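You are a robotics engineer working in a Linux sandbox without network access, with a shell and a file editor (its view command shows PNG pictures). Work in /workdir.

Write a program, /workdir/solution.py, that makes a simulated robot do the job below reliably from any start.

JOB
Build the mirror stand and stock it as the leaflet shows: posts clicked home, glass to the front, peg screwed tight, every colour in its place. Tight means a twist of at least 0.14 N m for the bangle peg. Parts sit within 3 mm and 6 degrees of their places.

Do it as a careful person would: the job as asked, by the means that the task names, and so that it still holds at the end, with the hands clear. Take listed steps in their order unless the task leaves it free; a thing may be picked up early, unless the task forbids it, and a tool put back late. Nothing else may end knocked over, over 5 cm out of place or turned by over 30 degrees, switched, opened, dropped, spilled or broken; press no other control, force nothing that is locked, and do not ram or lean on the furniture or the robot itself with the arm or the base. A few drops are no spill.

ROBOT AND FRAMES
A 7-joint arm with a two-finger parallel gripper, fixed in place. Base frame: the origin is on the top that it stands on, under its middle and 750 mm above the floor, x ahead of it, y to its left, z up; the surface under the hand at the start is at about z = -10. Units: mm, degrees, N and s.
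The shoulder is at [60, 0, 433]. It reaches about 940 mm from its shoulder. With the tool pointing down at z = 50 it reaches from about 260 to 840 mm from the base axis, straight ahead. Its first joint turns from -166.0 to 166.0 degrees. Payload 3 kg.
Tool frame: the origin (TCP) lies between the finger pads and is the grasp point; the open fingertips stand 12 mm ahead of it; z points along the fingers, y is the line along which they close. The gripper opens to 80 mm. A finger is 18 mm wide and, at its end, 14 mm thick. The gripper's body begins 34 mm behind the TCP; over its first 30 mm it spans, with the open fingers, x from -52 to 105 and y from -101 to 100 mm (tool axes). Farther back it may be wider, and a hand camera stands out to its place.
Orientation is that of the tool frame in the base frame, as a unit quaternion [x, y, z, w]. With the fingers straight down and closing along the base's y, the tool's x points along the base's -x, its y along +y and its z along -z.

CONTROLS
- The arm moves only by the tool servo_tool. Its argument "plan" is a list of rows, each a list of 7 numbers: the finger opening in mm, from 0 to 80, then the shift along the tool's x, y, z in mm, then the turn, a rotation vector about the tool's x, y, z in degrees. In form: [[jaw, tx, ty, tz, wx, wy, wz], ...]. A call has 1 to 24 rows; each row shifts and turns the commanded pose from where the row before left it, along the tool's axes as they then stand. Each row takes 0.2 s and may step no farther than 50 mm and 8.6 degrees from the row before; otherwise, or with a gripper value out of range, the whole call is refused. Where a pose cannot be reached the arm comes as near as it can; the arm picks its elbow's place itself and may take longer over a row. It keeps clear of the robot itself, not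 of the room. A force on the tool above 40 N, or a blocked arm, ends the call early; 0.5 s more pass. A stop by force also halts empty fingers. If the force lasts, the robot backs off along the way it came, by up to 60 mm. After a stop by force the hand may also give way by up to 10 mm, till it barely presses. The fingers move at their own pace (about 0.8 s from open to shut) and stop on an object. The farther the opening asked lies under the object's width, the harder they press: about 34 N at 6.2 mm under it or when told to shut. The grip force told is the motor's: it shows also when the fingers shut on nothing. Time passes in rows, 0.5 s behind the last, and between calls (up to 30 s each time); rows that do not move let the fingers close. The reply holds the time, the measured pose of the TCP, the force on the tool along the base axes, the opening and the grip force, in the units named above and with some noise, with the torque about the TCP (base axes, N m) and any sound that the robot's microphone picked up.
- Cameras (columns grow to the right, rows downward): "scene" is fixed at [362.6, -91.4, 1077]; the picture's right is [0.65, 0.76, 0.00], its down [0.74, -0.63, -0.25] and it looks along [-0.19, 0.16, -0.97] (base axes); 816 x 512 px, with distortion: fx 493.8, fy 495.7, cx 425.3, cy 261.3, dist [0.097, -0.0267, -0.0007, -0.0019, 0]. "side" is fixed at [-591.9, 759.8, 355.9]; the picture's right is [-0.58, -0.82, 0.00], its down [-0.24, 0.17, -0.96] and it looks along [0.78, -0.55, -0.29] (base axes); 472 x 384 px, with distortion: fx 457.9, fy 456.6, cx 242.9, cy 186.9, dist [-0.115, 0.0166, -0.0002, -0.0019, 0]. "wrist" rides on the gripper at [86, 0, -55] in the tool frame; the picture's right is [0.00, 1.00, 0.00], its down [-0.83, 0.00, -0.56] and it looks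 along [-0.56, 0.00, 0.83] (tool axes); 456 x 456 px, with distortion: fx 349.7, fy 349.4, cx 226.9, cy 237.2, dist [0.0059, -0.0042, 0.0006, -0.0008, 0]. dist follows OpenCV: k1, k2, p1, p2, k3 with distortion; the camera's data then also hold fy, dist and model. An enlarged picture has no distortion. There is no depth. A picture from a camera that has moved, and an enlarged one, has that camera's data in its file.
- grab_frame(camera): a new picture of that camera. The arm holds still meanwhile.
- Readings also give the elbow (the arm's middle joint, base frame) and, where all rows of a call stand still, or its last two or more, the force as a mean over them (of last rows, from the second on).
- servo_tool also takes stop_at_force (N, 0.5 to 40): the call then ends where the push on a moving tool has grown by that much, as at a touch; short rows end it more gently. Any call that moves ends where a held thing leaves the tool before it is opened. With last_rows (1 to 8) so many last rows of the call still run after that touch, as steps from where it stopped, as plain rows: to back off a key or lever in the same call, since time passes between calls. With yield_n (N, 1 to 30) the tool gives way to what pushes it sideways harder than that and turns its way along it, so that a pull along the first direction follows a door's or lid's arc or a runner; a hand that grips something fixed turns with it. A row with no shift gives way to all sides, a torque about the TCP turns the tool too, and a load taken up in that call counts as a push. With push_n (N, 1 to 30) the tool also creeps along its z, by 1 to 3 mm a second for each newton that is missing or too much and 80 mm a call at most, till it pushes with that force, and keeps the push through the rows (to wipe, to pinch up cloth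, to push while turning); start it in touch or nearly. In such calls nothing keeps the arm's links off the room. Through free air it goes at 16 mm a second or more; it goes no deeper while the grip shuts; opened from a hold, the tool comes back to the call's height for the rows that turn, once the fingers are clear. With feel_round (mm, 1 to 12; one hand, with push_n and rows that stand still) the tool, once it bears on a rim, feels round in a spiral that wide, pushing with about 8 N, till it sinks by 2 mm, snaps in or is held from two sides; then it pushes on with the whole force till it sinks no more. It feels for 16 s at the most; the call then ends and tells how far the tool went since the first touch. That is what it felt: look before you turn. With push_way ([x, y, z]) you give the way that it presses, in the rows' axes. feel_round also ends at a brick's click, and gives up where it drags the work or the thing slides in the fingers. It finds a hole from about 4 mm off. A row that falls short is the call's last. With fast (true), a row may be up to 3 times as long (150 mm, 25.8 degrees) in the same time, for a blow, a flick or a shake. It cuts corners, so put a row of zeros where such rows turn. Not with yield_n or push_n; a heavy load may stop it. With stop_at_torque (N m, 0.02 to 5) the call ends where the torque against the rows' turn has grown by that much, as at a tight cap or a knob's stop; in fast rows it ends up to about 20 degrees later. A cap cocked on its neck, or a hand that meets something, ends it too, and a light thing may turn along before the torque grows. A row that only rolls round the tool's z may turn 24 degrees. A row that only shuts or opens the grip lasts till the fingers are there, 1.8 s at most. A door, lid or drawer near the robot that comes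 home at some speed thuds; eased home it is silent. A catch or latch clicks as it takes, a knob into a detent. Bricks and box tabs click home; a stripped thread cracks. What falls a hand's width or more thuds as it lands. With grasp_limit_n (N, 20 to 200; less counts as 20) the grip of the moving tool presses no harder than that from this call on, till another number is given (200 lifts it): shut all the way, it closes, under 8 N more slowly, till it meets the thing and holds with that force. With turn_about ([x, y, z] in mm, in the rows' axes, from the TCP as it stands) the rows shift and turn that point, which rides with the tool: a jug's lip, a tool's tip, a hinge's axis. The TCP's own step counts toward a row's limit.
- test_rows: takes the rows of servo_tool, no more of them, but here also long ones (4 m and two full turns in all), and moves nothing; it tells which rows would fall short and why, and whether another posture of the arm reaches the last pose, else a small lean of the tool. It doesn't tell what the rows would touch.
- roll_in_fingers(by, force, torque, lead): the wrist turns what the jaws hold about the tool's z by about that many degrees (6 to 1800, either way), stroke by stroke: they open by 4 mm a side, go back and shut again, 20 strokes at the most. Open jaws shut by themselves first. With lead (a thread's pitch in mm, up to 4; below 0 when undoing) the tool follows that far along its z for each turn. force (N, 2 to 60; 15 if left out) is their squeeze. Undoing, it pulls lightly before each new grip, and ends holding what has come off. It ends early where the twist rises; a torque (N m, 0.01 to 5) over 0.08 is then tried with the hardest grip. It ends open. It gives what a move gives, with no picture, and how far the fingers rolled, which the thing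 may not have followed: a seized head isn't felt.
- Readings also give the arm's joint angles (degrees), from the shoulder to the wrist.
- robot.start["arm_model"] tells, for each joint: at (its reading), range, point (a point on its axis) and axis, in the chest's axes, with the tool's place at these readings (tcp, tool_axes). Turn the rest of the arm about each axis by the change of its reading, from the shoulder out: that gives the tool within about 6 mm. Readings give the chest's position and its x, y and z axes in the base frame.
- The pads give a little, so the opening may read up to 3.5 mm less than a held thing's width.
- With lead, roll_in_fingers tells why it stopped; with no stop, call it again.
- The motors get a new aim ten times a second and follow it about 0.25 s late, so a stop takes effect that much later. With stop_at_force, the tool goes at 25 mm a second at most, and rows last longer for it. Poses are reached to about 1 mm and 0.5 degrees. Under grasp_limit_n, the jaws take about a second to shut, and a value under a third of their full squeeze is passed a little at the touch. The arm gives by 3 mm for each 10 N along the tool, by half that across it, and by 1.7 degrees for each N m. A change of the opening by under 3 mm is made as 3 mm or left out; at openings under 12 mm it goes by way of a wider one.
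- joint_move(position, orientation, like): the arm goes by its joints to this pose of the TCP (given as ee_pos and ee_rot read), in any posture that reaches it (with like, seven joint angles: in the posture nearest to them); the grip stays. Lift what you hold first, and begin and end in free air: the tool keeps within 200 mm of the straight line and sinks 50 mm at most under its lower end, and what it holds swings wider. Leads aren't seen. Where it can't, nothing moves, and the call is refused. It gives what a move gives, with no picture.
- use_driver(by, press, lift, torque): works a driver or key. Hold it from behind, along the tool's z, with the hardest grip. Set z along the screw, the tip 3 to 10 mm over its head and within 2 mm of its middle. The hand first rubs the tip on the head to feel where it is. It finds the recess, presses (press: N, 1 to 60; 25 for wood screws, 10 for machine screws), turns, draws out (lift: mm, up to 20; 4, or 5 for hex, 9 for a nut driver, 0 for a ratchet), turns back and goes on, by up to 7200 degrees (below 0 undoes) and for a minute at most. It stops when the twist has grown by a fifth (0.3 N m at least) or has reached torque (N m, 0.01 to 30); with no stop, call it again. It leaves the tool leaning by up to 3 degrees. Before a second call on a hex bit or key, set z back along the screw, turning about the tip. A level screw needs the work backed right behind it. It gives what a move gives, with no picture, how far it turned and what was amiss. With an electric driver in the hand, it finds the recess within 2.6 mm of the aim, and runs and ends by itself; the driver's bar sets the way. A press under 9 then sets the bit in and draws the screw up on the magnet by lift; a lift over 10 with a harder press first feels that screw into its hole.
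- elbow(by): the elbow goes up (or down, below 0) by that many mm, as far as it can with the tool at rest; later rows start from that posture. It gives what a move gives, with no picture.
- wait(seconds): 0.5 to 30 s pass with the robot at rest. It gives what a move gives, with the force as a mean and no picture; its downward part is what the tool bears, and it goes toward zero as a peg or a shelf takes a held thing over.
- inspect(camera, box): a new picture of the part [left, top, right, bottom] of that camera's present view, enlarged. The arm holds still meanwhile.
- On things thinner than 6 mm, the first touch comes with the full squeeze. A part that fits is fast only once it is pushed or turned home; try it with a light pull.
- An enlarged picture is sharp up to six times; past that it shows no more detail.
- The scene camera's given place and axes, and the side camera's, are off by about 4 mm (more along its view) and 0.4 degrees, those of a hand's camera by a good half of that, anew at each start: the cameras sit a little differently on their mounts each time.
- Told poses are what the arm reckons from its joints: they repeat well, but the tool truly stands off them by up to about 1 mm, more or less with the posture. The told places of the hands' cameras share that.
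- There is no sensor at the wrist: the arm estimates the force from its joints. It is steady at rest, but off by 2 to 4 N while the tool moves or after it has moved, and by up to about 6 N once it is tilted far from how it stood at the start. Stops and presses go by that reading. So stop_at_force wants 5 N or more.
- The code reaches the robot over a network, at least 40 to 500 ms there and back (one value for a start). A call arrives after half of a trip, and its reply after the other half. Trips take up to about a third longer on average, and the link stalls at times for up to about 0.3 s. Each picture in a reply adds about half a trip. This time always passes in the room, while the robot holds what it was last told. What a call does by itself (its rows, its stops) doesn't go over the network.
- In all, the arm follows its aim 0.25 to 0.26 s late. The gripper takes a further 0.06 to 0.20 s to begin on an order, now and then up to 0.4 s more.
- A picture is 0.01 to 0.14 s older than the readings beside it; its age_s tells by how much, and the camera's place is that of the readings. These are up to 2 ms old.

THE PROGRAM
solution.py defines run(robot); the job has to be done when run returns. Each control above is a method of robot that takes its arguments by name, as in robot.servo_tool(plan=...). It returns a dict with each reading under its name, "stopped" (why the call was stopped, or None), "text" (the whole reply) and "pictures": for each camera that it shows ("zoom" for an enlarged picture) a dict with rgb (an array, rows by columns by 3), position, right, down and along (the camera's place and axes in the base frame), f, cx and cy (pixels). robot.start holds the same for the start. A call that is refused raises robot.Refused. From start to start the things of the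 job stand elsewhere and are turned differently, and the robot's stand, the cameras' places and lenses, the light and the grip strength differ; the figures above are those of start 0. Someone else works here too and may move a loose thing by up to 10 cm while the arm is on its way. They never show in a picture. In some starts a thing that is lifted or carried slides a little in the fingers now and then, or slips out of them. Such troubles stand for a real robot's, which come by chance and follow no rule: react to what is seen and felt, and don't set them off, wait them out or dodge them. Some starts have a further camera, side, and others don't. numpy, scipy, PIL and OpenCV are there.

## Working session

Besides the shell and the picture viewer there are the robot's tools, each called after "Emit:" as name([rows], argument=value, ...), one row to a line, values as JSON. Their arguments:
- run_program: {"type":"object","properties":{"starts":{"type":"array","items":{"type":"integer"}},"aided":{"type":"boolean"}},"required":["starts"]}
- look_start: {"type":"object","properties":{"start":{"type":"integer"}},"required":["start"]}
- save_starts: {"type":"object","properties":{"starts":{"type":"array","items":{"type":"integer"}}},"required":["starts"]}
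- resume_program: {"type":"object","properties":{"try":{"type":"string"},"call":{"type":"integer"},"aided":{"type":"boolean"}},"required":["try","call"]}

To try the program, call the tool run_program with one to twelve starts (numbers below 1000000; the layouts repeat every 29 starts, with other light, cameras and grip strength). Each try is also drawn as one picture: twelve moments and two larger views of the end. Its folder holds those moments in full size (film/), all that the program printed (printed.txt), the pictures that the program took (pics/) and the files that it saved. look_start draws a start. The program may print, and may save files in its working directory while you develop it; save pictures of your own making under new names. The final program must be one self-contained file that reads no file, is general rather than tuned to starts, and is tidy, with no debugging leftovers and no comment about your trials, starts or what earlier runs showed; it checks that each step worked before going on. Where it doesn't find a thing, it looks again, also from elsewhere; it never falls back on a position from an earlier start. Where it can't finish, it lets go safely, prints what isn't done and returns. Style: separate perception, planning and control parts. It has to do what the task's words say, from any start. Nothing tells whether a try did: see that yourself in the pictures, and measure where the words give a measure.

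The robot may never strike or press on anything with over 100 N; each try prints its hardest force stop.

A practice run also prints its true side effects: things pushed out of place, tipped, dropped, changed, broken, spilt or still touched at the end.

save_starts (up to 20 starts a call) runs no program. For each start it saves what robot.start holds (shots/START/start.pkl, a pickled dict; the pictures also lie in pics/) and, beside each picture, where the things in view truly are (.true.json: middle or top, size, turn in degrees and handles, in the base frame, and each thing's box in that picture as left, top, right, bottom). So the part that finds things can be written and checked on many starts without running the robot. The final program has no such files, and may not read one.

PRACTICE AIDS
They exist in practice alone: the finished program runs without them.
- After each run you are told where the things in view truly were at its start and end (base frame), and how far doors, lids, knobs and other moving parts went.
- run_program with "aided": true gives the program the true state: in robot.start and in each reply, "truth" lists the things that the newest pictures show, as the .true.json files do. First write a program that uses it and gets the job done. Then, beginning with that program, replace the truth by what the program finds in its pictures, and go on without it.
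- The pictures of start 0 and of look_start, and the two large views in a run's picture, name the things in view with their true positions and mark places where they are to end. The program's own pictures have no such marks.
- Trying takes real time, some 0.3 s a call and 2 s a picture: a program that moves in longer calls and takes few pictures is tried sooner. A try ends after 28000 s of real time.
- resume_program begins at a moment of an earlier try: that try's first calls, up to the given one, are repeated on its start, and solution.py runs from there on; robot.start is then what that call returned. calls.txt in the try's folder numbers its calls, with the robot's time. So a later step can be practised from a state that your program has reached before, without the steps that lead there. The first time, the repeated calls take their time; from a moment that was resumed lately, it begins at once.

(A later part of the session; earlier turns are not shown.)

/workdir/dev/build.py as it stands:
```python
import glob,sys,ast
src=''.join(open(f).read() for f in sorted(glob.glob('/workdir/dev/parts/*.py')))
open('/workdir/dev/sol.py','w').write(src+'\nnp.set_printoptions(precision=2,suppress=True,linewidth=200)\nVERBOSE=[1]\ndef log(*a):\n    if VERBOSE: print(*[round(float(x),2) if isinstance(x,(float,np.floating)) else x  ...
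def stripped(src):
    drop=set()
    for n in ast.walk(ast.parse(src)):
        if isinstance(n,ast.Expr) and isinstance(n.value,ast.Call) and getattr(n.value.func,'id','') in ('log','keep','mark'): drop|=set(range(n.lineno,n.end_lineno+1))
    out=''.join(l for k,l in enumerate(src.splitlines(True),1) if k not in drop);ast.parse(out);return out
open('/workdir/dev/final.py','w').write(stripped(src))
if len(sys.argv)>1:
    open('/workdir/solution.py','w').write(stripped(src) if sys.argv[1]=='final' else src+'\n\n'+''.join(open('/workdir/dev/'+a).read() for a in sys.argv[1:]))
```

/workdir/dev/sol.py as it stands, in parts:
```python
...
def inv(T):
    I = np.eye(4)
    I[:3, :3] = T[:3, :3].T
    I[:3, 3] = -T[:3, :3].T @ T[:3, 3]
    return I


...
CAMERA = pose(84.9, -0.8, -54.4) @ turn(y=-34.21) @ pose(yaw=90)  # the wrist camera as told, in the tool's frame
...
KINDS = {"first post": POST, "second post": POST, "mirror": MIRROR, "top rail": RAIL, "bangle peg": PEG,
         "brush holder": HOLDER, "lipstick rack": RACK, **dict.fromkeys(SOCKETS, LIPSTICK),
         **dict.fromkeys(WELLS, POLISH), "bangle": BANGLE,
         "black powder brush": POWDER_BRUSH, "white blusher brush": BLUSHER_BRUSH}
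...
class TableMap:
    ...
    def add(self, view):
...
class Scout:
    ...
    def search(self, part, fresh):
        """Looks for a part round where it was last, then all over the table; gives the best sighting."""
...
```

```bash
cd /workdir/dev && grep -n "class Grasp" -A48 parts/20_kit.py; grep -n "def brush" -A40 parts/20_kit.py; grep -n "def fit_in_hand" -A32 parts/*.py | cut -d- -f2- 
```

```text
248:class Grasp:
249-    """A way to hold a thing: the tool's pose in the thing's frame, the width there and a cost."""
250-
251-    def __init__(self, T, width, cost=0.0):
252-        self.T, self.width, self.cost, self.family = T, width, cost, None
253-        self.lean = angle_between(T[:3, 2], -UP)
254-        self.shaky = False  # whether the thing swings so easily that it is hard to get into a hole
255-
256-
257-def grasps(points, yaws, leans, width, roll=0, depth=PAD_MIDDLE):
258-    """Grasps with the hand at each yaw and leaning either way, at points (toward the camera, across, height, cost)."""
259-    return [Grasp(pose(yaw=yaw) @ pose(-p[0], *p[1:3]) @ turn(x=roll) @ DOWN @ turn(y=lean) @ pose(z=-depth),
260-                  width, p[3] + abs(lean) / 30)
261-            for p in points for yaw in yaws for lean in {s * a for a in leans for s in (1, -1)}]
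262-
263-
264-def by_ends(length, yaws):
265-    """Grasps on both ends of a thing that lies."""
266-    return sum((grasps([(0, 0, length / 2, 3)], yaws, (0,), length, roll) for roll in (-90, 90)), [])
267-
268-
269-def to_upend(places, yaws, width, height, depth=PAD_MIDDLE):
270-    """Grasps along a block that lies on its side or its top, by which it can be stood on its end."""
271-    points = [(side * x, 0, height / 2, 3 + x / 20) for x in places for side in (-1, 1)]
272-    return sum((grasps(points, yaws, (30, 45, 60), height, roll, depth) for roll in (-90, 90)),
273-               grasps(points, yaws, (120, 135, 150), width, depth=6))
274-
275-
276-def by_bristles(width):
277-    """Grasps on a brush's head, from above and crosswise."""
278-    crosswise = grasps([(0, 0, 111, 0)], ALL_ROUND, (90,), width, 0, 6)
279-    for roll in (-30, -15, 15, 30):
280-        crosswise += grasps([(0, 0, 112, 4)], ALL_ROUND, (90,), width - 1, roll, 6)
281-    for grasp in crosswise:
282-        grasp.shaky = True
283-    return grasps([(0, 0, 111, 0)], ALL_ROUND, (0, 60), width) + crosswise
284-
285-
286-class Kind:
287-    """A sort of loose part.  Its frame lies in the middle of its foot as it stands in place.
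288-
289-    It looks the same after a turn by symmetry (0: round), comes to rest in one of the attitudes
290-    on a level top, and sits as deep as stand in its holder on the tray.
291-    """
292-
293-    def __init__(self, shape, height, symmetry, attitudes, ways_to_hold, stand=0.0):
294-        self.shape, self.height, self.stand = shape, height, stand
295-        self.attitudes = [raised(A, -shape.edges.at(A).points[:, 2].min(initial=0)) for A in attitudes]
296-        clear = box_clearance(PALM, [grasp.T for grasp in ways_to_hold], shape.boxes) > 1.5
162:def brush_shape(head):
163-    profile = [(4.4, 0), (6.55, 4), (6.55, 71.5), (7.1, 89), (head - 0.2, 111), (0.8 * head, 120.3)]
164-    drums = [(6.7, 0, 91), ((7 + head) / 2, 91, 102), (head - 1, 102, 117), (0.8 * head, 117, 122)]
165-    shape = Shape.turned(profile, drums, 2.5, soft=(1, 4))
166-    shape = shape.painted((0, 0, 109), {71: OWN, 89: "gold", np.inf: "bristle"})
167-    shape.spots[1::2] = np.outer(4 + np.arange(len(shape.spots) // 2) * 25 % 64, UP)
168-    return shape
169-
170-
171-def peg_shape():
172-    shape = Shape.turned([(20, 0), (20, 40), (17, 48), (10, 52)], [(20, 0, 47), (14, 47, 52)], soft=(1, 2, 3))
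173-    shape.edges += Edges.circle(5, 0, (0, -1), (0, -1), 2)
174-    return shape.painted((0, 0, 26), CREAM)
175-
176-
177-def holder_shape():
178-    holes = copies(Edges.circle(6.9, 45 - CHAMFER, step=1.5), [(0, y) for y in BRUSH_HOLES.values()])
179-    return block_shape(18, 40, 45, 1.5, 3, holes).painted((0, 0, 30), CREAM)
180-
181-
182-def rail_shape():
183-    holes = copies(Edges.circle(3.7, 12, step=1.2), [(x, 0) for x, _ in MORTISES])
184-    return block_shape(102, 11, 12, 1.2, 5, holes).painted((0, 0, 6), {np.inf: "walnut"})
185-
186-
187-def mirror_shape():
188-    return block_shape(82, 3, 124, 0.5, 4).painted((0, 0, 62), {-2.9: "glass", np.inf: "cream"}, axis=1)
189-
190-
191-def lipstick_shape():
192-    shape = block_shape(9.5, 9.5, 72, 1.5, 2.5)
193-    shape.edges += Edges.rectangle(9.4, 9.4, 24, step=2.5, trim=2)
194-    return shape.painted((0, 0, 64), {24: "gold", np.inf: OWN})
195-
196-
197-def polish_shape():
198-    profile = [(10.5, 0), (13.8, 3.1), (13.9, 29), (8, 35.7), (7, 66)]
199-    shape = Shape.turned(profile, [(14, 0, 33), (7.5, 33, 66)], 2.5, (1,))
200-    return shape.painted((0, 0, 22), {36: OWN, np.inf: "white"})
201-
202-
parts/30_view.py:348:def fit_in_hand(view, kind, held):
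349-    """A held part's pose in the tool's frame and how well it shows there.
350-
351-    Its weight may have drawn it down between the pads or swung it round; only if neither fits
352-    is it taken to have been pushed aside, or to have cocked.
353-    """
354-    pads = turn(x=-90)  # the frame in which the pads are level
355-    views, shape = [view.in_frame(view.tool @ pads)], kind.shape
356-    T = inv(pads) @ held
357-    sags = np.outer(np.arange(0, 28, 2.5), unit((view.tool @ pads)[2, :3] * (-1, -1, 0)))
358-    across = unit(np.cross(UP, T[:3, 2]))
359-    axes = [across] if kind.round else [across, np.cross(UP, across)]  # about which the part can cock
360-
361-    def swung(most, step, shifts, cock=0):
362-        cocks = [turn(*a * axis) for a in np.arange(-cock, cock + 1, step) for axis in axes] if cock else [pose()]
363-        poses = [C @ pose(yaw=a) @ T for C in cocks for a in np.arange(-most, most + 1, step)]
364-        return sweep(views, shape, poses, shifts, step)[:3]
365-
366-    def guesses():
367-        firm, loose = (0.7, 0.6, 0.3, 0.4, 0.4, 0.7), (2, 2, 0.3, 0.4, 0.4, 2)
368-        yield 0.0, firm, [T]
369-        yield 0.03, firm, shifted([T] * (len(sags) - 1), sags[1:])
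370-        yield 0.05, (0.7, 0.6, 0.3, 0.4, 0.4, 2), swung(24, 2, sags)
371-        if score < 0.75:
372-            yield 0.05 if kind.round else 0.08, (0.7, 0.6, 0.3, 1.4, 1.4, 1.4), [T] + swung(3, 1, sags, 9)
373-        if score < 0.6:
374-            yield 0.1, loose, swung(24, 1.5, disc_grid(15, 1.5)) + swung(60, 3, disc_grid(39, 3))
375-        if score < 0.6 and kind.round:
376-            yield 0.1, (2, 2, 0.3, 2, 2, 2), swung(8, 2, disc_grid(6, 2), 20)
377-
378-    best, score, evidence = T, 0.0, 0.0
379-    for doubt, spread, poses in guesses():
380-        for guess in poses:
```

```bash
cd /workdir/dev && cat dev.py; echo ------; cat t288.py; echo ------; cat ev2.sh; echo -----; cat parts/50_plan.py; sed -n 296,345p parts/20_kit.py; grep -n "BRUSH\b\|by_bristles\|POWDER\|BLUSHER" parts/20_kit.py
```

```text
# ---- dev only
import pickle,time,os,sys,json
np.set_printoptions(precision=2,suppress=True,linewidth=200)
CFG=json.load(open('/workdir/dev/cfg.json'))
KEPT=[];STATE={'n':0,'truth':[]};T0=time.time()
def log(*a): print(f"[{STATE['n']}]",*[round(float(x),2) if isinstance(x,(float,np.floating)) else x for x in a])
def plain(o):
    if isinstance(o,View): return dict(_v=1,told=o.told,tool=o.tool,joints=o.joints,T=o.T,f=o.f,centre=o.centre,png=cv2.imencode('.png',o.rgb.astype(np.uint8))[1],blinds=plain(o.blinds))
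    if isinstance(o,Boxes): return dict(_b=1,T=o.T,half=o.half)
    if isinstance(o,Shape): return dict(_s=1,rows=o.edges.rows,boxes=plain(o.boxes))
    if isinstance(o,World): return dict(_w=1,f={k:v for k,v in o.__dict__.items() if k!='parts'},p={n:{k:v for k,v in p.__dict__.items() if k!='kind'} for n,p in o.parts.items()})
    if isinstance(o,(list,tuple)): return [plain(x) for x in o]
    return copy.deepcopy(o)
def keep(tag,**k):
    with open('kept.pkl','ab') as f: pickle.dump(dict(tag=tag,n=STATE['n'],truth=STATE['truth'],**{a:plain(b) for a,b in k.items()}),f)
def mark(job):
    if STATE.get('last')==STATE['n'] and not STATE.get('end'): raise KeyboardInterrupt
    STATE['last']=STATE['n']
    log('MARK',round(time.time()-T0),'s');keep('mark',world=job.world,mount=job.arm.calibration.__dict__,jaw=job.arm.jaw)
_call=Arm.call
def call(self,control,**k):
    STATE['n']+=1
    try: r=_call(self,control,**k)
    except Setback as e: STATE['n']-=1;log('refused',np.array(k.get('like',[])),self.joints,str(e)[24:120]);raise
    with open('calls.pkl','ab') as f: pickle.dump((STATE['n'],control,k,{a:b for a,b in r.items() if a not in ('pictures','text')}),f)
    if r.get('truth') and 'job' in STATE:
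        STATE['truth']=r['truth'];f=STATE['job'].fitter;held=f.part.name.replace('first','grooved').replace('second','grooved') if f.part else None
        if 'ee_pos' in r:
          near=sorted([t for t in r['truth'] if t['name']==held],key=lambda t:norm(np.array(t['centre'])-r['ee_pos']))
          if near and norm(np.array(near[0]['centre'])-r['ee_pos'])<110:
            c=apply(inv(self.told),near[0]['centre']);o=STATE.get('inhand')
            if o is None or o[0]!=held: STATE['inhand']=(held,c)
            elif norm(c-o[1])>2.6 and self.jaw==0: log('TRUE SLIDE',held,c-o[1]);STATE['inhand']=(held,c)
          if not held: STATE['inhand']=None
          for t in r['truth']:
            if 'post' in t['name']: continue
            o=STATE.setdefault('where',{}).get(t['name']);STATE['where'][t['name']]=None if t['name']==held else t['centre']
            if o is not None and t['name']!=held and norm(np.array(o)-t['centre'])>4: log('TRUE MOVE',t['name'],o,t['centre'],t['tilt'],'tcp',r['ee_pos'])
          if held: STATE.setdefault('where',{})[held]=None
    extra={a:b for a,b in r.items() if not a.startswith('stopped in row') and a not in ('taken','stops so far','every row is in reach') and 'joints allow' not in a and 'times; it' not in a and a not in ('stopped','text','clock','ee_pos','ee_rot','force','mean force','torque','grip_width','grip_force','joint angles','elbow','truth','pictures','chest position','chest axes')}
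    if extra or (r['stopped'] and 'as much as' not in r['stopped']): log('  <',control,extra,r['stopped'] if r['stopped'] and 'as much as' not in r['stopped'] else '')
    return r
Arm.call=call
if CFG.get('aided'):
    SEEN={}
    _look=Arm.look
    def look(self,*a):
        v=_look(self,*a);SEEN.update({(t['name'],str(t['centre']) if 'post' in t['name'] else ''):t for t in STATE['truth']});return v
    Arm.look=look
    _survey=Scout.survey
    def survey(self): _survey(self);keep('truth',all=list(SEEN.values()));return True
    Scout.survey=survey
if 'run' in globals(): _run=run
else: _run=lambda robot: Job(robot).do()
_rec=Job.recover
def rec(self,s):
    _rec(self,s);STATE['sb']=STATE.get('sb',0)+(not isinstance(s,Moved))
    if STATE['sb']>=CFG.get('setbacks',4): raise KeyboardInterrupt
Job.recover=rec
_init=Job.__init__
def init(self,robot):
    _init(self,robot);STATE['job']=self
    if CFG.get('resume'):
        path,n=CFG['resume'];STATE['n']=n
        f=open(f'/workdir/runs/{path}/kept.pkl','rb')
        while True:
            d=pickle.load(f)
            if d['tag']=='mark' and d['n']==n: break
        self.world.__dict__.update(d['world']['f'])
        for k,v in d['world']['p'].items(): self.world.parts[k].__dict__.update(v)
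        for p in self.world.parts.values():
            if p.placed: p.T=self.world.seat(p).T
        self.arm.calibration.__dict__,self.arm.jaw=d['mount'],d['jaw']
        import glob
        self.arm.lenses={c:json.load(open(f'/workdir/runs/{CFG.get("first",path)}/pics/000_{c}.json'))|{'rgb':cv2.imread(f'/workdir/runs/{CFG.get("first",path)}/pics/000_{c}.png')} for c in ('wrist','scene')}
        Scout.survey=lambda self:True;self.world.room=self.world.room.copy()
Job.__init__=init
def run(robot):
    try: _run(robot)
    except (Setback,DeadEnd,KeyboardInterrupt) as e: print('ENDED',e)
    except Exception: import traceback;print('CRASH',traceback.format_exc())
    STATE['end']=1
    job=STATE['job'];mark(job)
    if job.world.board is not None: np.save('board.npy',job.world.board)
    print(' '*2600);print('open:',[n for n,p in job.world.parts.items() if not p.placed][:3],round(time.time()-T0),'s')
if CFG.get('script'): exec(open('/workdir/dev/'+CFG['script']).read())
------
from drop import *
ms=list(kept('71.288','mark'))
for m in ms[-5:-2]: print(play(m['world'],['black powder brush']))
------
r=$1; shift
for s in "$@"; do echo "--- $s"; grep -h "Setback\|slipped\|Stopping\|hidden\|off the path\|TRUE MOVE\|TRUE SLIDE\|== slide\|above 40\|CRASH${G:+\|$G}" ../runs/${r}_start$s/printed.txt | grep -v "has shifted" | sed 's/  */ /g; s/\.0\([],]\)/\1/g' | cut -c1-${W:-120} | head -${N:-14}; done
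-----


# ====================================================================== planning

SHOULDER = np.array([60.0, 0.0, 433.0])
ARM_LINKS = ((0, 0, 0), (0, -90, 0), (0, 90, 316), (82.5, 90, 0), (-82.5, -90, 384), (0, 90, 0), (88, 90, 0))
JOINT_SIGN = np.array([1, 1, 1, -1, 1, -1, 1.0])
JOINT_ZERO = np.array([0, 0, 0, 0, 0, 180, 0.0])
JOINT_RANGE = np.array([(-164, 164), (-99, 99), (-164, 164), (6, 174), (-164, 164), (-33, 179), (-209, 119.0)])
STRAIGHT_ELBOW = 27.0
ARM_BALLS = np.array([  # link, place on it, radius
    (1, 0, -150, 0, 62), (1, 0, 0, 70, 60), (0, 0, -70, 0, 60), (2, 0, 0, -80, 60), (2, 82, 55, 0, 56),
    (3, 0, 0, 55, 56), (3, -82, 80, 0, 58), (4, 0, 0, -220, 58), (4, 0, 50, -170, 45), (4, 0, 85, -110, 35),
    (4, 0, 90, -55, 38), (4, 0, 82, 0, 50), (4, 0, 35, 0, 50), (4, 0, -8, 0, 52), (5, 45, 0, 0, 48),
    (5, 88, 40, 0, 50), (5, 88, -15, 0, 50)], float)
FOREARM = slice(7, None)


def arm_frames(q):
    """The frames of the seven links and of the tool, for rows of joint angles."""
    angle = np.radians(np.atleast_2d(q) * JOINT_SIGN + JOINT_ZERO)
    T, frames = pose(*SHOULDER), []
    spin = np.tile(np.eye(4), (len(angle), 1, 1))
    for (a, alpha, d), c, s in zip(ARM_LINKS, np.cos(angle).T, np.sin(angle).T):
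        spin[:, 0, 0], spin[:, 0, 1], spin[:, 1, 0], spin[:, 1, 1], spin[:, 2, 3] = c, -s, s, c, d
        T = T @ (pose(a) @ turn(x=alpha)) @ spin
        frames.append(T)
    return np.stack(frames + [T @ pose(0, 0, 207, 180)], 1)


def solve_joints(targets, seeds, steps=14):
    """Joint angles near the seeds that reach the tool poses; NaN where none are found."""
    q = np.array(np.broadcast_to(seeds, (len(targets), 7)), float)
    lost = np.isnan(q).any(1)
    q[lost] = JOINT_RANGE.mean(1)
    low, high = JOINT_RANGE[:, 0] + 0.5, JOINT_RANGE[:, 1] - 0.5
    low[3] = STRAIGHT_ELBOW + 8
    free = np.ones_like(q)
    for _ in range(steps):
        F = arm_frames(q)
        twist_left = Rotation.from_matrix(targets[:, :3, :3] @ F[:, 7, :3, :3].transpose(0, 2, 1)).as_rotvec()
        error = np.hstack([targets[:, :3, 3] - F[:, 7, :3, 3], 250 * twist_left])
        if norm(error).max() < 0.1:
            break
        axes = F[:, :7, :3, 2] * JOINT_SIGN[:, None]
        Jt = np.concatenate([np.cross(axes, F[:, 7:, :3, 3] - F[:, :7, :3, 3]), 250 * axes], 2)
        W = Jt * free[..., None]
        dq = np.degrees(W @ np.linalg.solve(Jt.transpose(0, 2, 1) @ W + 60 * np.eye(6), error[..., None]))[..., 0]
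        wanted = q + dq / np.maximum(abs(dq).max(1, keepdims=True) / 25, 1)
        q = np.clip(wanted, low, high)
        free = np.where(q == wanted, 1.0, 0.01)
    q[lost | (norm(error) > 0.5)] = np.nan
    return q


def all_postures(targets):
    """Postures for each tool pose, found by putting the wrist at many places round the tool's axis."""
    z = targets[:, None, :3, 2]
    back = SHOULDER - targets[:, None, :3, 3] + 207 * z
    outward = -unit(back - z * (back * z).sum(2, keepdims=True))
    angle = np.radians(np.tile(np.arange(-120, 121, 5.0), 2))[:, None]
    x6 = outward * np.cos(angle) + np.cross(z, outward) * np.sin(angle)
    R6 = np.stack(np.broadcast_arrays(x6, -z, np.cross(z, x6)), 3)
    vx, vy, vz = np.moveaxis(((back + 88 * x6)[:, :, None] @ R6)[:, :, 0], 2, 0)  # the shoulder, from the wrist
    x7 = (-targets[:, None, None, :3, 0] @ R6)[:, :, 0]
    upper, fore = np.hypot(316, 82.5), np.hypot(384, 82.5)
    with np.errstate(invalid="ignore"):
        bend = np.arccos((vx ** 2 + vy ** 2 + vz ** 2 - upper ** 2 - fore ** 2) / (2 * upper * fore))
        q4 = -bend - np.arctan2(82.5, 316) - np.arctan2(82.5, 384)
        along = -384 - 316 * np.cos(q4) + 82.5 * np.sin(q4)
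        q6 = np.arctan2(vx, vy) + np.repeat((1, -1), len(angle) // 2) * np.arccos(along / np.hypot(vx, vy))
    q5 = np.arctan2(vz, vx * np.cos(q6) - vy * np.sin(q6))
    wrist = Rotation.from_euler("YZY", np.nan_to_num(np.stack([-q4, q5, -q6], 2)).reshape(-1, 3)).as_matrix()
    R3 = R6 @ (wrist @ turn(x=90)[:3, :3]).transpose(0, 2, 1).reshape(R6.shape)
    q = np.concatenate([np.stack([np.arctan2(s * R3[..., 1, 2], s * R3[..., 0, 2]),
                                  s * np.arccos(np.clip(R3[..., 2, 2], -1, 1)),
                                  np.arctan2(s * R3[..., 2, 1], -s * R3[..., 2, 0]),
                                  q4, q5, q6, np.arctan2(x7[..., 2], x7[..., 0])], 2) for s in (1, -1)], 1)
    middle = JOINT_RANGE.mean(1)
    return middle + wrap((np.degrees(q) - JOINT_ZERO) * JOINT_SIGN - middle)


def posture_cost(q):
    """Grows as joints near their ends, the arm stretches or the elbow swings out."""
    room = np.minimum(q - JOINT_RANGE[:, 0], JOINT_RANGE[:, 1] - q)
    cost = (ramp(room, np.array([25, 20, 25, 8, 25, 20, 30]), 0) ** 2).sum(-1) * 2.5
    cost += 3 * ramp(q[..., 3] - STRAIGHT_ELBOW, 40, 5) ** 2 + (q[..., 2] / 90) ** 2 + (q[..., 4] / 150) ** 2
    return np.where((room > (3, 3, 3, 0.4, 3, 3, 5)).all(-1), cost, np.inf)


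def arm_clearance(q, obstacles):
    """The least gap of the links to the obstacles; gaps within the robot, which it minds itself, count fourfold."""
    q = np.atleast_2d(q)
    F = arm_frames(np.nan_to_num(q))
    links = F[:, ARM_BALLS[:, 0].astype(int)]
    balls = (links[..., :3, :3] @ ARM_BALLS[:, 1:4, None])[..., 0] + links[..., :3, 3]

    def gap(boxes, which):
        return (boxes.distance(balls[:, which].reshape(-1, 3)).reshape(len(q), -1) - ARM_BALLS[which, 4]).min(1)

    folded = norm(balls[:, :3, None] - balls[:, None, FOREARM]) - ARM_BALLS[:3, 4:] - ARM_BALLS[FOREARM, 4] - 18
    own = np.min([gap(STAND, slice(None)), gap(TRUNK, FOREARM), folded.min((1, 2)),
                  box_clearance(PALM, F[:, 7], STAND + GUARD, 15.0)], 0)
    least = np.minimum(4 * own, gap(obstacles, FOREARM))
    return np.where(np.isnan(q).any(1), -1.0, least)


def postures(targets, obstacles, least_gap=6.0):
    """The best posture for each tool pose, and its cost (infinite where there is none)."""
    options = all_postures(np.asarray(targets).reshape(-1, 4, 4))
    plain = posture_cost(options)
    order = plain.argsort(1)
    rows = np.arange(len(options))
    best, cost = np.full((len(rows), 7), np.nan), np.full(len(rows), np.inf)
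    for rank in (0, 1, 2, 3, 5, 7, 10, 14, 19):
        k = np.flatnonzero(plain[rows, order[:, rank]] + 0.1 < cost)
        if not len(k):
            break
        q = options[k, order[k, rank]]
        gap = arm_clearance(q, obstacles)
        trial = np.where(gap > least_gap, plain[k, order[k, rank]] + 2 * ramp(gap, 45, least_gap) ** 2, np.inf)
        better = trial < cost[k]
        best[k[better]], cost[k[better]] = q[better], trial[better]
    return best, cost
        clear = box_clearance(PALM, [grasp.T for grasp in ways_to_hold], shape.boxes) > 1.5
        self.grasps = list(itertools.compress(ways_to_hold, clear))
        self.round = symmetry == 0
        self.turns = range(0, 360, symmetry or 15)
        self.middle = np.array([0, 0, height / 2])
        spins = np.array([pose(yaw=a) for a in self.turns])
        for grasp in self.grasps:  # grasps that the symmetry makes alike share a family
            grasp.family = min(T.tobytes() for T in np.rint(100 * spins @ grasp.T + 0.01).astype(int))

    def aligned(self, T, like):
        """Of the poses that look the same as T, the one nearest to another."""
        D = inv(T) @ like
        yaw = np.degrees(np.arctan2(D[1, 0] - D[0, 1], D[0, 0] + D[1, 1]))
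        return T @ pose(yaw=yaw if self.round else yaw - wrap(yaw, self.turns.step))

    def misfit(self, T, wanted):
        """How far a part's middle is from where it is wanted, and by what angle it is off."""
        middle = pose(*self.middle)
        return apart(T @ middle, self.aligned(wanted, T) @ middle)


UPRIGHT, ON_SIDE, ON_BACK = pose(), turn(y=90), turn(x=90)
HALVES, CROSSWISE, QUARTERS, ALL_ROUND = (0, 180), (90, 270), (0, 90, 180, 270), range(0, 360, 15)
LEANS, FLAT = (0, 7, 14, 22, 30, 40, 50), (70, 90, 110, 130)

POST = Kind(post_shape(), PIN_TOP, 180, (ON_SIDE, ON_BACK, UPRIGHT), grasps([(0, 0, 122, 0)], HALVES, LEANS, 22)
            + grasps([(0, 0, 122, 3)], CROSSWISE, LEANS, 22)
            + grasps([(0, 0, z, 8 - z / 30) for z in np.linspace(17, 133, 7)],
                     QUARTERS, (26, 35, 50, *FLAT, 145, 154), 22, 0, 6.5),
            POST_STAND_HEIGHT)
MIRROR = Kind(mirror_shape(), 124, 360, (),
              grasps([(x, 0, z, abs(x - 15) / 10 + (z - 102) / 30) for x in (0, -15, 15, 30) for z in (102, 113)],
                     HALVES, (0, 10, 20, 25, 30, 35), 6), MIRROR_STAND_HEIGHT)
RAIL = Kind(rail_shape(), 12, 180, (UPRIGHT, ON_BACK),
            grasps([(x, 0, z, abs(x - 25) / 15 + (z - 6) / 10) for x in (0, -25, 25, -70, 70) for z in (6, 10.5)],
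                   HALVES, LEANS + (56,), 22) + to_upend((70, 88), HALVES, 22, 12, 6.5))
PEG = Kind(peg_shape(), 52, 0, (UPRIGHT, ON_SIDE), grasps([(0, 0, 30, 0)], ALL_ROUND, (0, 35, 40, 45, 50), 39)
           + grasps([(0, 0, 24, -2)], ALL_ROUND, FLAT, 39) + by_ends(52, ALL_ROUND))
HOLDER = Kind(holder_shape(), 45, 180, (UPRIGHT, ON_SIDE, ON_BACK),
              grasps([(x, 0, z, abs(x) / 15 + (z - 28) / 12) for x in (0, -15, 15, -30, 30) for z in (28, 36, 44)],
                     CROSSWISE, LEANS + (60,), 36) + to_upend((12, 24), CROSSWISE, 36, 45))
RACK = Kind(rack_shape(), 28, 180, (UPRIGHT, ON_BACK, ON_SIDE),
            grasps([(x, 0, z, abs(x) / 20 + (z - 22) / 10) for x in (0, -20, 20, -40, 40, -58, 58) for z in (22, 28)],
                   HALVES, LEANS, 36) + to_upend((38, 58), HALVES, 36, 28)
            + [grasp for x, wall in ((0, 13.4), (-33, 13.4), (33, 13.4), (-63.65, 8.7), (63.65, 8.7))
               for z, leans in ((22, (0,)), (28, (0, 5)), (30.5, (0, 8, 14)))
               for grasp in grasps([(0, x, z, abs(x) / 20 + (z - 22) / 3)], CROSSWISE, leans, wall)])
LIPSTICK = Kind(lipstick_shape(), 72, 90, (UPRIGHT, ON_SIDE),
                grasps([(0, 0, 50, 0), (0, 0, 62, 0.8), (0, 0, 68, 1.4)], QUARTERS, LEANS, 19) + by_ends(72, QUARTERS)
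                + grasps([(0, 0, z, 6 - z / 20) for z in (10, 28, 46, 64)], QUARTERS, (35, 50) + FLAT, 19, depth=7))
276:def by_bristles(width):
359:POWDER_BRUSH = Kind(brush_shape(16), 123, 0, (turn(y=84.9), UPRIGHT), by_bristles(30) + BY_HANDLE, BRUSH_STAND_HEIGHT)
360:BLUSHER_BRUSH = Kind(brush_shape(11), 123, 0, (turn(y=87.6), UPRIGHT), by_bristles(20) + BY_HANDLE, BRUSH_STAND_HEIGHT)
366:for way in POST.grasps + LIPSTICK.grasps + POLISH.grasps + POWDER_BRUSH.grasps + BLUSHER_BRUSH.grasps:
372:         "black powder brush": POWDER_BRUSH, "white blusher brush": BLUSHER_BRUSH}
```

```bash
cd /workdir/dev && sed -n 350,372p parts/20_kit.py; cat drop.py; cat cfg.json; python3 build.py dev.py; cat c1.py
```

```text
BANGLE = Kind(bangle_shape(), 16, 0, (UPRIGHT,),
              grasps([(0, 0, 12, 0), (0, 0, 15, 0.4), (0, 0, 20, 3)], ALL_ROUND, (0, 15, 30, 45), 60))
BY_HANDLE = (grasps([(0, 0, z, abs(z - 75) / 30) for z in (80, 65, 50)], ALL_ROUND, (45,), 13)
             + grasps([(0, 0, z, abs(z - 75) / 30 - 2) for z in range(45, 81, 7)], ALL_ROUND, (90,), 13)
             + grasps([(0, 0, 70, 0.2)], ALL_ROUND, (110, 130), 13)
             + grasps([(0, 0, z, 2) for z in (42, 58, 74)], ALL_ROUND, (75, 90, 105), 13, depth=7)
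             + [grasp for lean in (90, 110, 130)  # the handle's end lies so low that only the fingertips get at it
                for grasp in grasps([(0, 0, z, -z / 30) for z in (10, 20, 35)],
                                    ALL_ROUND, (lean,), 13, depth=lean / 10 - 2)])
POWDER_BRUSH = Kind(brush_shape(16), 123, 0, (turn(y=84.9), UPRIGHT), by_bristles(30) + BY_HANDLE, BRUSH_STAND_HEIGHT)
BLUSHER_BRUSH = Kind(brush_shape(11), 123, 0, (turn(y=87.6), UPRIGHT), by_bristles(20) + BY_HANDLE, BRUSH_STAND_HEIGHT)

ON_END = {RAIL: ON_SIDE, RACK: ON_SIDE, HOLDER: ON_BACK}  # a block that has tipped over is righted by way of this

for way in MIRROR.grasps:  # the camera should see past the mirror's end, down to its lower corner
    way.cost += 4 * (abs((way.T @ CAMERA)[0, 3]) < 90)
for way in POST.grasps + LIPSTICK.grasps + POLISH.grasps + POWDER_BRUSH.grasps + BLUSHER_BRUSH.grasps:
    way.cost += 4 * ramp(norm((way.T @ CAMERA)[:2, 3]), 55, 20)  # and it should see slim things from their side

KINDS = {"first post": POST, "second post": POST, "mirror": MIRROR, "top rail": RAIL, "bangle peg": PEG,
         "brush holder": HOLDER, "lipstick rack": RACK, **dict.fromkeys(SOCKETS, LIPSTICK),
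         **dict.fromkeys(WELLS, POLISH), "bangle": BANGLE,
         "black powder brush": POWDER_BRUSH, "white blusher brush": BLUSHER_BRUSH}
from plant import *
VERBOSE.clear()
import signal,os
def late(*a): raise TimeoutError
signal.signal(signal.SIGALRM,late)
ORDER=[n for st in STEPS for n in st]
def play(W,names,most=9):
    out=[]
    for _ in range(most+len(names)):
        parts=[W.parts[n] for n in names if not W.parts[n].placed]
        if not parts: return True,out
        t0=time.time();pl=plan_step(W,parts);dt=time.time()-t0;dt=f'({dt:.0f}s)' if dt>15 else ''
        if pl is None: return False,out+[dt]
        if isinstance(pl,Slide):
            W.slide(pl.T,pl.motion());out.append(f"{'tray' if pl.T is W.parts_tray or pl.T is W.stock_tray else type(pl).__name__}{norm(pl.by):.0f}{'t'*int(pl.curve!=0)}"+dt)
        else:
            a,b,seat,p=pl;p.T=b.tool@inv(a.grasp.T);p.T=raised(p.T,-b.height);p.placed=seat.final
            if not seat.final: out.append(('up' if p.T[2,2]>.9 else 'lay')+':'+p.name[:3]+p.name.split()[-1][:2]+dt)
            elif a.cost+b.cost>8: out.append(f'{p.name[:3]}{a.cost+b.cost:.0f}/l{a.grasp.lean:.0f}'+dt)
    return False,out
def scenario(name,seed):
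    r=np.random.default_rng(seed);s=int(r.integers(40));W=world_of(s)
    sl=plan_board_slide(W)
    if sl: W.slide(sl.T,sl.motion())
    for n in ORDER[:ORDER.index(name)]: W.parts[n].T,W.parts[n].placed=W.seat(W.parts[n]).T,True
    p=W.parts[name];c=p.middle;k=p.kind
    for i in range(2000):
        A=k.attitudes[r.integers(len(k.attitudes))] if k is POST else k.attitudes[int(os.environ.get('ATT',0))] if k in (RAIL,RACK,HOLDER) else k.attitudes[-1]
        T=pose(yaw=r.uniform(0,360))@A;xy=c+r.normal(0,45,3)
        T=shifted(T,(xy-apply(T,k.middle))*(1,1,0));T=raised(T,W.floor(xy[None])[0])
        if box_clearance(k.shape.boxes,raised(T,2),W.obstacles(p)+STAND)[0]>0: break
    p.T=T
    return s,W,p
if __name__=='__main__':
  for a in sys.argv[1:]:
    if ':' in a and '.' in a.split(':')[0]:
        W=list(kept(a.split(':')[0],'mark'))[-1]['world'];ok,out=play(W,next(st for st in STEPS if any(not W.parts[n].placed for n in st)));print(a,'ok' if ok else 'FAIL',*out,flush=True);continue
    if ':' not in a:
        W=next(kept(a,'mark'))['world'] if '.' in a else world_of(a);sl=None if '.' in a else plan_board_slide(W);o=[]
        if sl: W.slide(sl.T,sl.motion(.85))
        for st in STEPS:
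            ok,out=play(W,st);o+=out
            if not ok:
                o.append('FAIL:'+st[0])
                for n in st: W.parts[n].T,W.parts[n].placed=W.seat(W.parts[n]).T,True
        print(a,*o,flush=True);continue
    n,lo,hi=a.split(':');name=[x for x in ORDER if n in x][0];o=[]
    for seed in range(int(lo),int(hi)):
        s,W,p=scenario(name,seed)
        signal.alarm(120)
        try: ok,out=play(W,next(st for st in STEPS if name in st))
        except TimeoutError: ok,out=False,['slow']
        o.append(f"{seed}{'' if ok else ' FAIL'} "+' '.join(out))
    print(name,' | '.join(o),flush=True)
{"aided":1,"setbacks":10}
import sys,pickle,numpy as np
np.set_printoptions(precision=1,suppress=True,linewidth=200)
def calls(path):
    f=open(f'/workdir/runs/{path}/calls.pkl','rb')
    while True:
        try: yield pickle.load(f)
        except EOFError: return
if __name__=='__main__':
    a,b=int(sys.argv[3]),int(sys.argv[4])
    for n,c,k,r in calls(f'{sys.argv[1]}_start{sys.argv[2]}'):
        if a<=n<=b and 'ee_pos' in r: print(n,c[:7],len(k.get('plan',[])),{x:y for x,y in k.items() if x not in('plan','position','orientation','like','box','camera')} or '',r.get('clock'),r['ee_pos'],r['force'],r['grip_width'],np.array(r['joint angles']) if len(sys.argv)>5 else '',str(r['stopped'] or '')[:70],r.get('heard',''))
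```

Emit:
run_program(starts=[328], aided=true)

```text
start 328: the program ran to its end; ended at 2141 s after 1211 calls; force stops 1, the hardest at 40 N; side effects: none; picture: runs/073_start328/film.png
truly, at the start (base frame, mm): mirror middle [789.0, 404.0, 59.0], turned -124.0 degrees; top rail middle [636.0, 507.0, 11.0], turned -124.0 degrees; bangle middle [357.0, -144.0, 5.0], turned -128.0 degrees; lipstick rack middle [229.0, 168.0, 5.0], turned 0.0 degrees; brush holder middle [226.0, -60.0, 19.0], turned -128.0 degrees; red lipstick middle [307.0, -22.0, 33.0], turned -128.0 degrees; pink lipstick middle [363.0, 49.0, 33.0], turned -128.0 degrees; orange lipstick middle [318.0, -88.0, 33.0], turned -128.0 degrees; purple lipstick middle [314.0, 24.0, 33.0], turned 95.0 degrees; teal nail polish middle [401.0, 0.0, 30.0], turned -128.0 degrees; yellow nail polish middle [374.0, -71.0, 30.0], turned 78.0 degrees; black powder brush middle [290.0, -139.0, 7.0], turned 119.0 degrees; white blusher brush middle [418.0, -84.0, 58.0], turned -128.0 degrees; grooved post middle [740.0, 510.0, 71.0], turned -124.0 degrees; grooved post middle [706.0, 460.0, 71.0], turned -124.0 degrees; bangle peg middle [667.0, 402.0, 23.0], turned 56.0 degrees
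truly, at the end (base frame, mm): mirror middle [588.0, 156.0, 75.0], turned -129.0 degrees; top rail middle [588.0, 157.0, 144.0], turned -129.0 degrees; bangle middle [448.0, 109.0, 21.0], turned 177.0 degrees; lipstick rack middle [538.0, 238.0, 15.0], turned 51.0 degrees; brush holder middle [613.0, 309.0, 23.0], turned 51.0 degrees; red lipstick middle [569.0, 277.0, 41.0], turned -39.0 degrees; pink lipstick middle [548.0, 251.0, 41.0], turned -39.0 degrees; orange lipstick middle [528.0, 225.0, 41.0], turned -38.0 degrees; purple lipstick middle [507.0, 200.0, 41.0], turned 52.0 degrees; teal nail polish middle [469.0, 173.0, 34.0], turned -63.0 degrees; yellow nail polish middle [506.0, 143.0, 34.0], turned 142.0 degrees; black powder brush middle [629.0, 297.0, 66.0], turned 175.0 degrees; white blusher brush middle [597.0, 321.0, 66.0], turned -28.0 degrees; grooved post middle [533.0, 88.0, 75.0], turned -129.0 degrees; grooved post middle [643.0, 225.0, 75.0], turned -129.0 degrees; bangle peg middle [447.0, 109.0, 39.0], turned -43.0 degrees
                                                                                                                                                                                                                                                                                                                                                                                                                                                                                                                                                                                                                                                                                                                                                                                                                                                                                                                                                                                                                                                                                                                                                                                                                                                                                                                                                                               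                                                                                                                                                                                                                                                                                                                                                                                                                                                                                                                                                                                                                                                                                                                                                                                                                                                                                                                                                                                                                                                                                                                                                                                                    
open: [] 2424 s
```

```bash
cd /workdir/dev && cp final_072.py ../solution.py; N=40 W=190 G="== black\|== white" bash ev2.sh 073 328; f=../runs/073_start328/printed.txt; n=$(grep -n "== black" $f | head -1 | cut -d: -f1); sed -n "$((n-2)),$((n+45))p" $f | sed 's/  */ /g' | cut -c1-150
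```

```text
--- 328
[72] TRUE SLIDE grooved post [2.69 0.53 1.23]
[182] TRUE SLIDE top rail [ 1.52 -0.22 3.83]
[232] TRUE SLIDE bangle peg [0.9 1.24 2.11]
[296] TRUE SLIDE lipstick rack [-0.87 0.15 3.78]
[338] TRUE SLIDE brush holder [ 1.43 -0.17 4.55]
[553] == black powder brush 2.19 1.61 lean 60.0 [ -2.51 0.67 112.5 ] h 0.0 [-98.02 49.41 24.34 159.99 -12.81 -5.5 89.05] [ 90.94 81.23 -51.2 118.01 33.17 -17.79 57.48]
[615] TRUE SLIDE black powder brush [ 0.68 -1.31 -2.22]
[647] TRUE SLIDE black powder brush [ 0.29 0.44 -2.65]
[675] TRUE SLIDE black powder brush [ 0.88 -0.68 -2.45]
[690] TRUE SLIDE black powder brush [ 0.41 -0. -3.22]
Setback: the black powder brush does not go into its place
[721] TRUE SLIDE black powder brush [ 1.49 -0.16 -3.47]
[734] == white blusher brush 0.08 0.06 lean 0.0 [ 0. 0. 114.] h 0.0 [-13.25 20.71 0. 158.18 0. 0.71 -4.95] [ 30.98 41.73 0. 107.61 0. 30.66 -35.31]
[763] == black powder brush 2.31 5.05 lean 60.0 [ -2.25 1.3 112.5 ] h 16.0 [-97.96 49.6 24.17 160.13 -12.8 -5.69 88.51] [ 85.4 81.89 -59.49 85.58 9.02 62.91 109.91]
[845] TRUE SLIDE black powder brush [-0.62 -1.12 -2.48]
[848] TRUE SLIDE black powder brush [ 0.74 -2.03 1.45]
[875] TRUE SLIDE black powder brush [ 0.1 0.06 -2.78]
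[890] TRUE SLIDE black powder brush [-0.53 -2.84 -1.32]
[892] TRUE SLIDE black powder brush [-2.01 -1.46 -0.92]
[894] TRUE SLIDE black powder brush [-23.74 8.46 -5.51]
Setback: the black powder brush is not in its place
[919] == black powder brush 3.2 1.44 lean 90.0 [-7. 0. 10.] h 0.0 [ 25.94 82.92 -0.92 43.3 0. 55.97 -182.72] [ 42.16 42.13 -3.08 143.16 0. -6.43 80.09]
[932] TRUE MOVE black powder brush [796, 352, 6] [801, 344, 7] 91 tcp [749.6, 326.9, 20.6]
Setback: the fingers did not get hold of the black powder brush
[953] == black powder brush 5.11 2.69 lean 90.0 [-4.95 4.95 10. ] h 0.0 [30.02 84.71 -8.35 41.23 0. 56.05 0.13] [ 42.51 42.58 -2.96 129.68 -7.11 29.03 -92.88]
[975] TRUE SLIDE black powder brush [ 0.17 1.19 -2.45]
[978] == black powder brush 2.38 5.42 lean 60.0 [ -1.3 2.25 112.5 ] h 16.0 [ 99.85 51.99 -31.52 137.76 -13.53 13.43 -57.22] [ 92.3 79.77 -54.17 120.85 23.95 -17.56 65.37]
[1066] TRUE SLIDE black powder brush [ 0.13 -0.3 -2.87]
[1098] TRUE SLIDE black powder brush [ 1.48 0.65 -2.21]
Setback: the black powder brush does not go into its place
[1115] TRUE SLIDE black powder brush [ 2.28 -1.04 -0.82]
[1138] == black powder brush 1.01 2.34 lean 90.0 [-1.5 2.6 80. ] h 14.0 [ 53.04 41.78 -4.5 142.06 0. 2.58 82.75] [-103.59 79.33 45.75 139.07 42.81 37.44 14.29]
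[1168] == black powder brush 0.07 0.06 lean 0.0 [ 0. 0. 114.] h 0.0 [ -6.48 22.16 0.18 153.66 0. 4.09 -38.15] [ 27.6 43.61 0. 103.83 0. 32.57 -68.64]
[1184] TRUE SLIDE black powder brush [ 2.21 9.14 -0.52]
[553] placed bangle True 1.04 0.07
[553] MARK 1162 s
[553] == black powder brush 2.19 1.61 lean 60.0 [ -2.51 0.67 112.5 ] h 0.0 [-98.02 49.41 24.34 159.99 -12.81 -5.5 89.05] [ 90.94 81.23 -51.2 118.01 33
[559] check black powder brush 0.66 0.83 [-2.3 2.16 -0.14] [ 0.03 -0.06 0.59]
[565] at grasp False [ 0.06 -0.24 -0.23] [-0.13 0.26 -0.02]
[566] grip 29.7 30 35.7 [ 0.85 -1.19 -1.83]
[568] held 0.82 [-3.31 -0.15 6.71] [ 0.14 3.97 -0.16]
[568] SLID AT LIFT 7.48
[569] carry True 0
[569] carry True 0
[584] by joints [ 92.58 72.67 -54.29 123.46 30.22 -17.27 53.85] [ 91.9 72.2 -52.7 122.4 36.5 -17.4 47.2]
[587] held 0.85 [-0.22 0.07 0.21] [ 0. -0.39 -0.08]
[590] held 0.86 [-0.02 0.03 0.06] [ 0. -0.28 -0.03]
[593] above [ 0.27 0.34 44.11] [-0.26 -0.14 -0.15] [ 0.4 0.4 -2.1]
[594] sink True [ 0.51 0.48 39.61] [ 0.3 0.2 -0.7]
[595] sink True [ 0.01 0.38 39.51] [ 0. 0.5 -0.4]
[598] above [ 1.3 0.18 43.32] [-0.08 0.1 -0.19] [-0.3 -0.4 -0.8]
[599] offset [0.1 0.51 5.17] [ 0.21 -0.07 0.01]
[599] sink False [ 1.61 0.68 39.52] [-0.7 -1.4 8.7]
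[600] sink True [ 1.61 0.18 39.42] [ 0.6 -0.3 -0.5]
[603] above [-1.48 0.21 43.82] [-0.12 0.26 0.32] [-0.3 -0.8 -0.4]
[604] sink True [-0.29 0.59 39.32] [-0.3 -1. 0. ]
[605] sink True [-0.59 0.48 39.32] [ 0.4 0.1 -0.3]
[608] above [ 0.59 0.37 43.72] [-0.14 0.01 0.32] [ 0.6 -0.1 -2. ]
[609] sink True [ 1.51 1.28 39.62] [-0.3 0.2 -1.1]
[610] sink True [ 1.41 1.58 39.72] [-0.9 0.8 -1.4]
[613] above [-0.67 -1.13 44.12] [ 0.18 -0.02 0.25] [-0.1 1.4 -2.1]
[614] offset [0.97 0.66 5.48] [-0.25 -0.3 0.17]
[614] sink False [ 0.21 -0.62 39.42] [-0.8 0. 8.9]
[615] TRUE SLIDE black powder brush [ 0.68 -1.31 -2.22]
[615] sink True [-0.19 -0.82 39.42] [ 0.1 0.7 -2.9]
[618] above [-1.11 0.71 43.92] [-0.21 0.27 0.26] [ 0.1 0. -2.2]
[619] sink True [ 0.81 1.79 39.32] [ 0.1 0.3 -1.1]
[620] sink True [ 0.71 1.49 39.13] [ 0.3 0.3 -1.1]
[623] above [ 0.37 -0.76 44.33] [-0.29 0.53 0.2 ] [ 0.1 -0.3 -1.8]
[624] sink True [ 2.01 -0.01 38.93] [ 0.8 0.5 -2.3]
[625] sink True [ 1.81 -0.11 38.93] [ 0.3 0.6 -2.1]
[630] held 0.8 [-1.27 0.02 -0.28] [ 0.3 5.14 -0.67]
[630] carry True 0
[630] carry True 0
[634] by joints [105.12 87.66 -65.76 121.03 11.44 5.45 92.84] [105.3 87.9 -65.8 120.9 12.7 5.6 91.6]
[636] held 0.88 [-0.34 -0.04 0.22] [ 0.05 0.03 -0.09]
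[639] above [-0.08 -0.04 44.14] [0.18 0.21 0.02] [ 2.1 -0.1 -2. ]
[640] sink True [ 0.62 -0.3 39.95] [ 1.4 0.3 -2.1]
[641] sink True [ 0.82 -0.2 39.95] [ 1.4 0.6 -1.9]
[644] above [ 2.31 -0.34 43.55] [0.18 0.21 0.02] [ 1.4 0.2 -2.1]
[645] sink True [ 3.02 -0.8 39.85] [ 1.1 -0.4 -1.1]
[646] sink True [ 2.12 -0.6 40.05] [ 1.2 0.5 -0.9]
```

```bash
cd /workdir/dev && python3 build.py && cat > t328.py <<'EOF'
from sol import *
import glob,re,collections
np.set_printoptions(precision=1,suppress=True,linewidth=200)
for name in ("black powder brush","red lipstick","first post","teal nail polish","bangle peg"):
    kind=KINDS[name];seen=set();print(name)
    out=[]
    for g in kind.grasps:
        if g.family in seen: continue
        seen.add(g.family)
        p=inv(g.T@CAMERA)[:3,3];ang=np.degrees(np.arctan2(p[1],p[2]))
        if abs(ang)>30 and g.T[2,2]<0.15: out.append(f'l{g.lean:.0f}z{g.T[2,3]:.0f}a{ang:.0f}c{g.cost:.1f}'+'S'*g.shaky)
    print(' '.join(out))
rows=[]
for f in sorted(glob.glob('../runs/0[4-7]*/printed.txt')):
    L=open(f).read().split('\n')
    idx=[i for i,l in enumerate(L) if '] == ' in l]+[len(L)]
    for a,b in zip(idx,idx[1:]):
        if 'brush ' in L[a] and 'holder' not in L[a] and 'lean' in L[a]:
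            m=re.search(r'lean ([\d.]+) \[(.*?)\] h ([\d.]+)',L[a]);z=float(m[2].split()[2])
            seg=L[a:b];n=sum('] above' in l for l in seg);bad=any('does not go' in l or 'not in its place' in l for l in seg)
            if n: rows.append((round(float(m[1])),round(z),n,bad,f.split('/')[2]))
st=collections.defaultdict(list)
for r in rows: st[r[:2]].append(r)
for k,v in sorted(st.items()): print(k,len(v),'probes',np.round(np.mean([r[2] for r in v]),1),'bad',sum(r[3] for r in v),[ (r[4],r[2]) for r in v if r[2]>4][:12])
EOF
python3 t328.py; cat plant.py | head -30
```

```text
black powder brush
l60z112a-40c2.0 l90z111a39c3.0S l90z111a-58c3.0S l90z112a37c7.0S l90z112a-46c7.0S l90z112a38c7.0S l90z112a-55c7.0S l90z112a38c7.0S l90z112a-55c7.0S l90z112a37c7.0S l90z112a-46c7.0S l90z45a32c2.0 l90z52a33c1.8 l90z59a34c1.5 l90z66a35c1.3 l90z73a36c1.1 l90z80a37c1.2 l90z58a33c5.0 l90z74a35c5.0
red lipstick
l90z46a31c6.7 l90z64a33c5.8
first post
l50z124a-38c1.7 l40z124a-32c1.3 l50z124a-38c4.7 l40z124a-32c4.3 l90z56a32c9.1 l90z56a32c9.1 l90z75a35c8.5 l90z75a35c8.5 l70z97a-37c7.2 l90z94a37c7.9 l90z94a-43c7.9 l70z97a-37c7.2 l90z94a37c7.9 l90z94a-43c7.9 l70z116a-47c6.5 l90z114a39c7.2 l90z114a-59c7.2 l50z118a-35c5.9 l70z116a-47c6.5 l90z114a39c7.2 l90z114a-59c7.2 l50z118a-35c5.9 l70z135a-55c5.9 l90z133a40c6.6 l90z133a-73c6.6 l50z137a-41c5.2 l35z138a-31c4.7 l70z135a-55c5.9 l90z133a40c6.6 l90z133a-73c6.6 l50z137a-41c5.2 l35z138a-31c4.7
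teal nail polish
l90z57a34c5.4
bangle peg

(0, 114) 159 probes 1.1 bad 0 [('046_start22', 8)]
(45, 67) 1 probes 1.0 bad 1 []
(45, 82) 28 probes 1.9 bad 1 [('049_start216', 19), ('062_start247', 8)]
(60, 112) 21 probes 8.1 bad 6 [('062_start246', 19), ('062_start250', 11), ('068_start254', 11), ('069_start270', 19), ('071_start279', 36), ('073_start328', 19), ('073_start328', 18), ('073_start328', 19)]
(90, 10) 1 probes 1.0 bad 0 []
(90, 20) 6 probes 1.0 bad 0 []
(90, 35) 10 probes 1.0 bad 0 []
(90, 45) 2 probes 1.0 bad 0 []
(90, 52) 3 probes 1.0 bad 0 []
(90, 59) 2 probes 1.0 bad 0 []
(90, 66) 1 probes 1.0 bad 0 []
(90, 80) 75 probes 1.2 bad 0 [('060_start238', 14)]
(90, 111) 30 probes 2.5 bad 2 [('049_start205', 19), ('049_start208', 16), ('050_start222', 8), ('050_start222', 5)]
(90, 112) 10 probes 1.0 bad 0 []
from vis import *
from tr import truth
import time,sys
LAY=pickle.load(open('/workdir/dev/lay.pkl','rb'))
def truth_pose(t,kind):
    c=t['centre'];lying=t['tilt']>30
    if not lying: return pose(*c,t['yaw'])@pose(z=-kind.height/2)
    y=t['yaw']-(90 if 'brush' in t['name'] else 0)
    return pose(*c,y)@turn(y=t['tilt'])@pose(z=-kind.height/2)
LEAF=pickle.load(open('/workdir/dev/leaf.pkl','rb'))
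def world_of(s):
    if '/' in str(s):
        a,b=map(int,s.split('/'));W=world_of(a);M=world_of(b).board@inv(W.board)
        for T in [W.board,W.room,W.parts_tray,W.stock_tray,W.leaflet]+[p.T for p in W.parts.values()]: T[:]=M@T
        return W
    s=int(s)
    if s>39:
        W=world_of(s%29);A={t['name']:t['centre'] for t in truth(s%29) if 'post' not in t['name']};B={t['name']:t['centre'] for t in truth(s) if t['name'] in A}
        a,b=np.array([A[n] for n in B]),np.array(list(B.values()));u,v=(x[:,0]-x[:,0].mean()+1j*(x[:,1]-x[:,1].mean()) for x in (a,b))
        M=pose(*b.mean(0),np.degrees(np.angle((v*u.conj()).sum())))@pose(*-a.mean(0));W.resid=norm(apply(M,a)-b).max()
        for T in [W.board,W.room,W.parts_tray,W.stock_tray,W.leaflet]+[p.T for p in W.parts.values()]: T[:]=M@T
        return W
    W=World();T=truth(s);d={t['name']:t for t in T};z=d['mirror']['foot_top_z'][0]
    B,A,S=[t.copy() for t in LAY[s]];B[2,3]=z-6+BOARD_THICKNESS
    W.board=B;W.room=B.copy();W.parts_tray=truth_pose(d['mirror'],MIRROR)@pose(0,-95);W.stock_tray=truth_pose(d['white blusher brush'],BLUSHER_BRUSH)@pose(20,-90);W.stock_tray[2,3]=z
    W.leaflet=B@LEAF.get(s%29,pose(-30,165,-21)@turn(x=-30))
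    posts=iter(['second post','first post'])
    for t in T:
        p=W.parts[next(posts) if 'post' in t['name'] else t['name']];p.T=truth_pose(t,p.kind)
    return W
```

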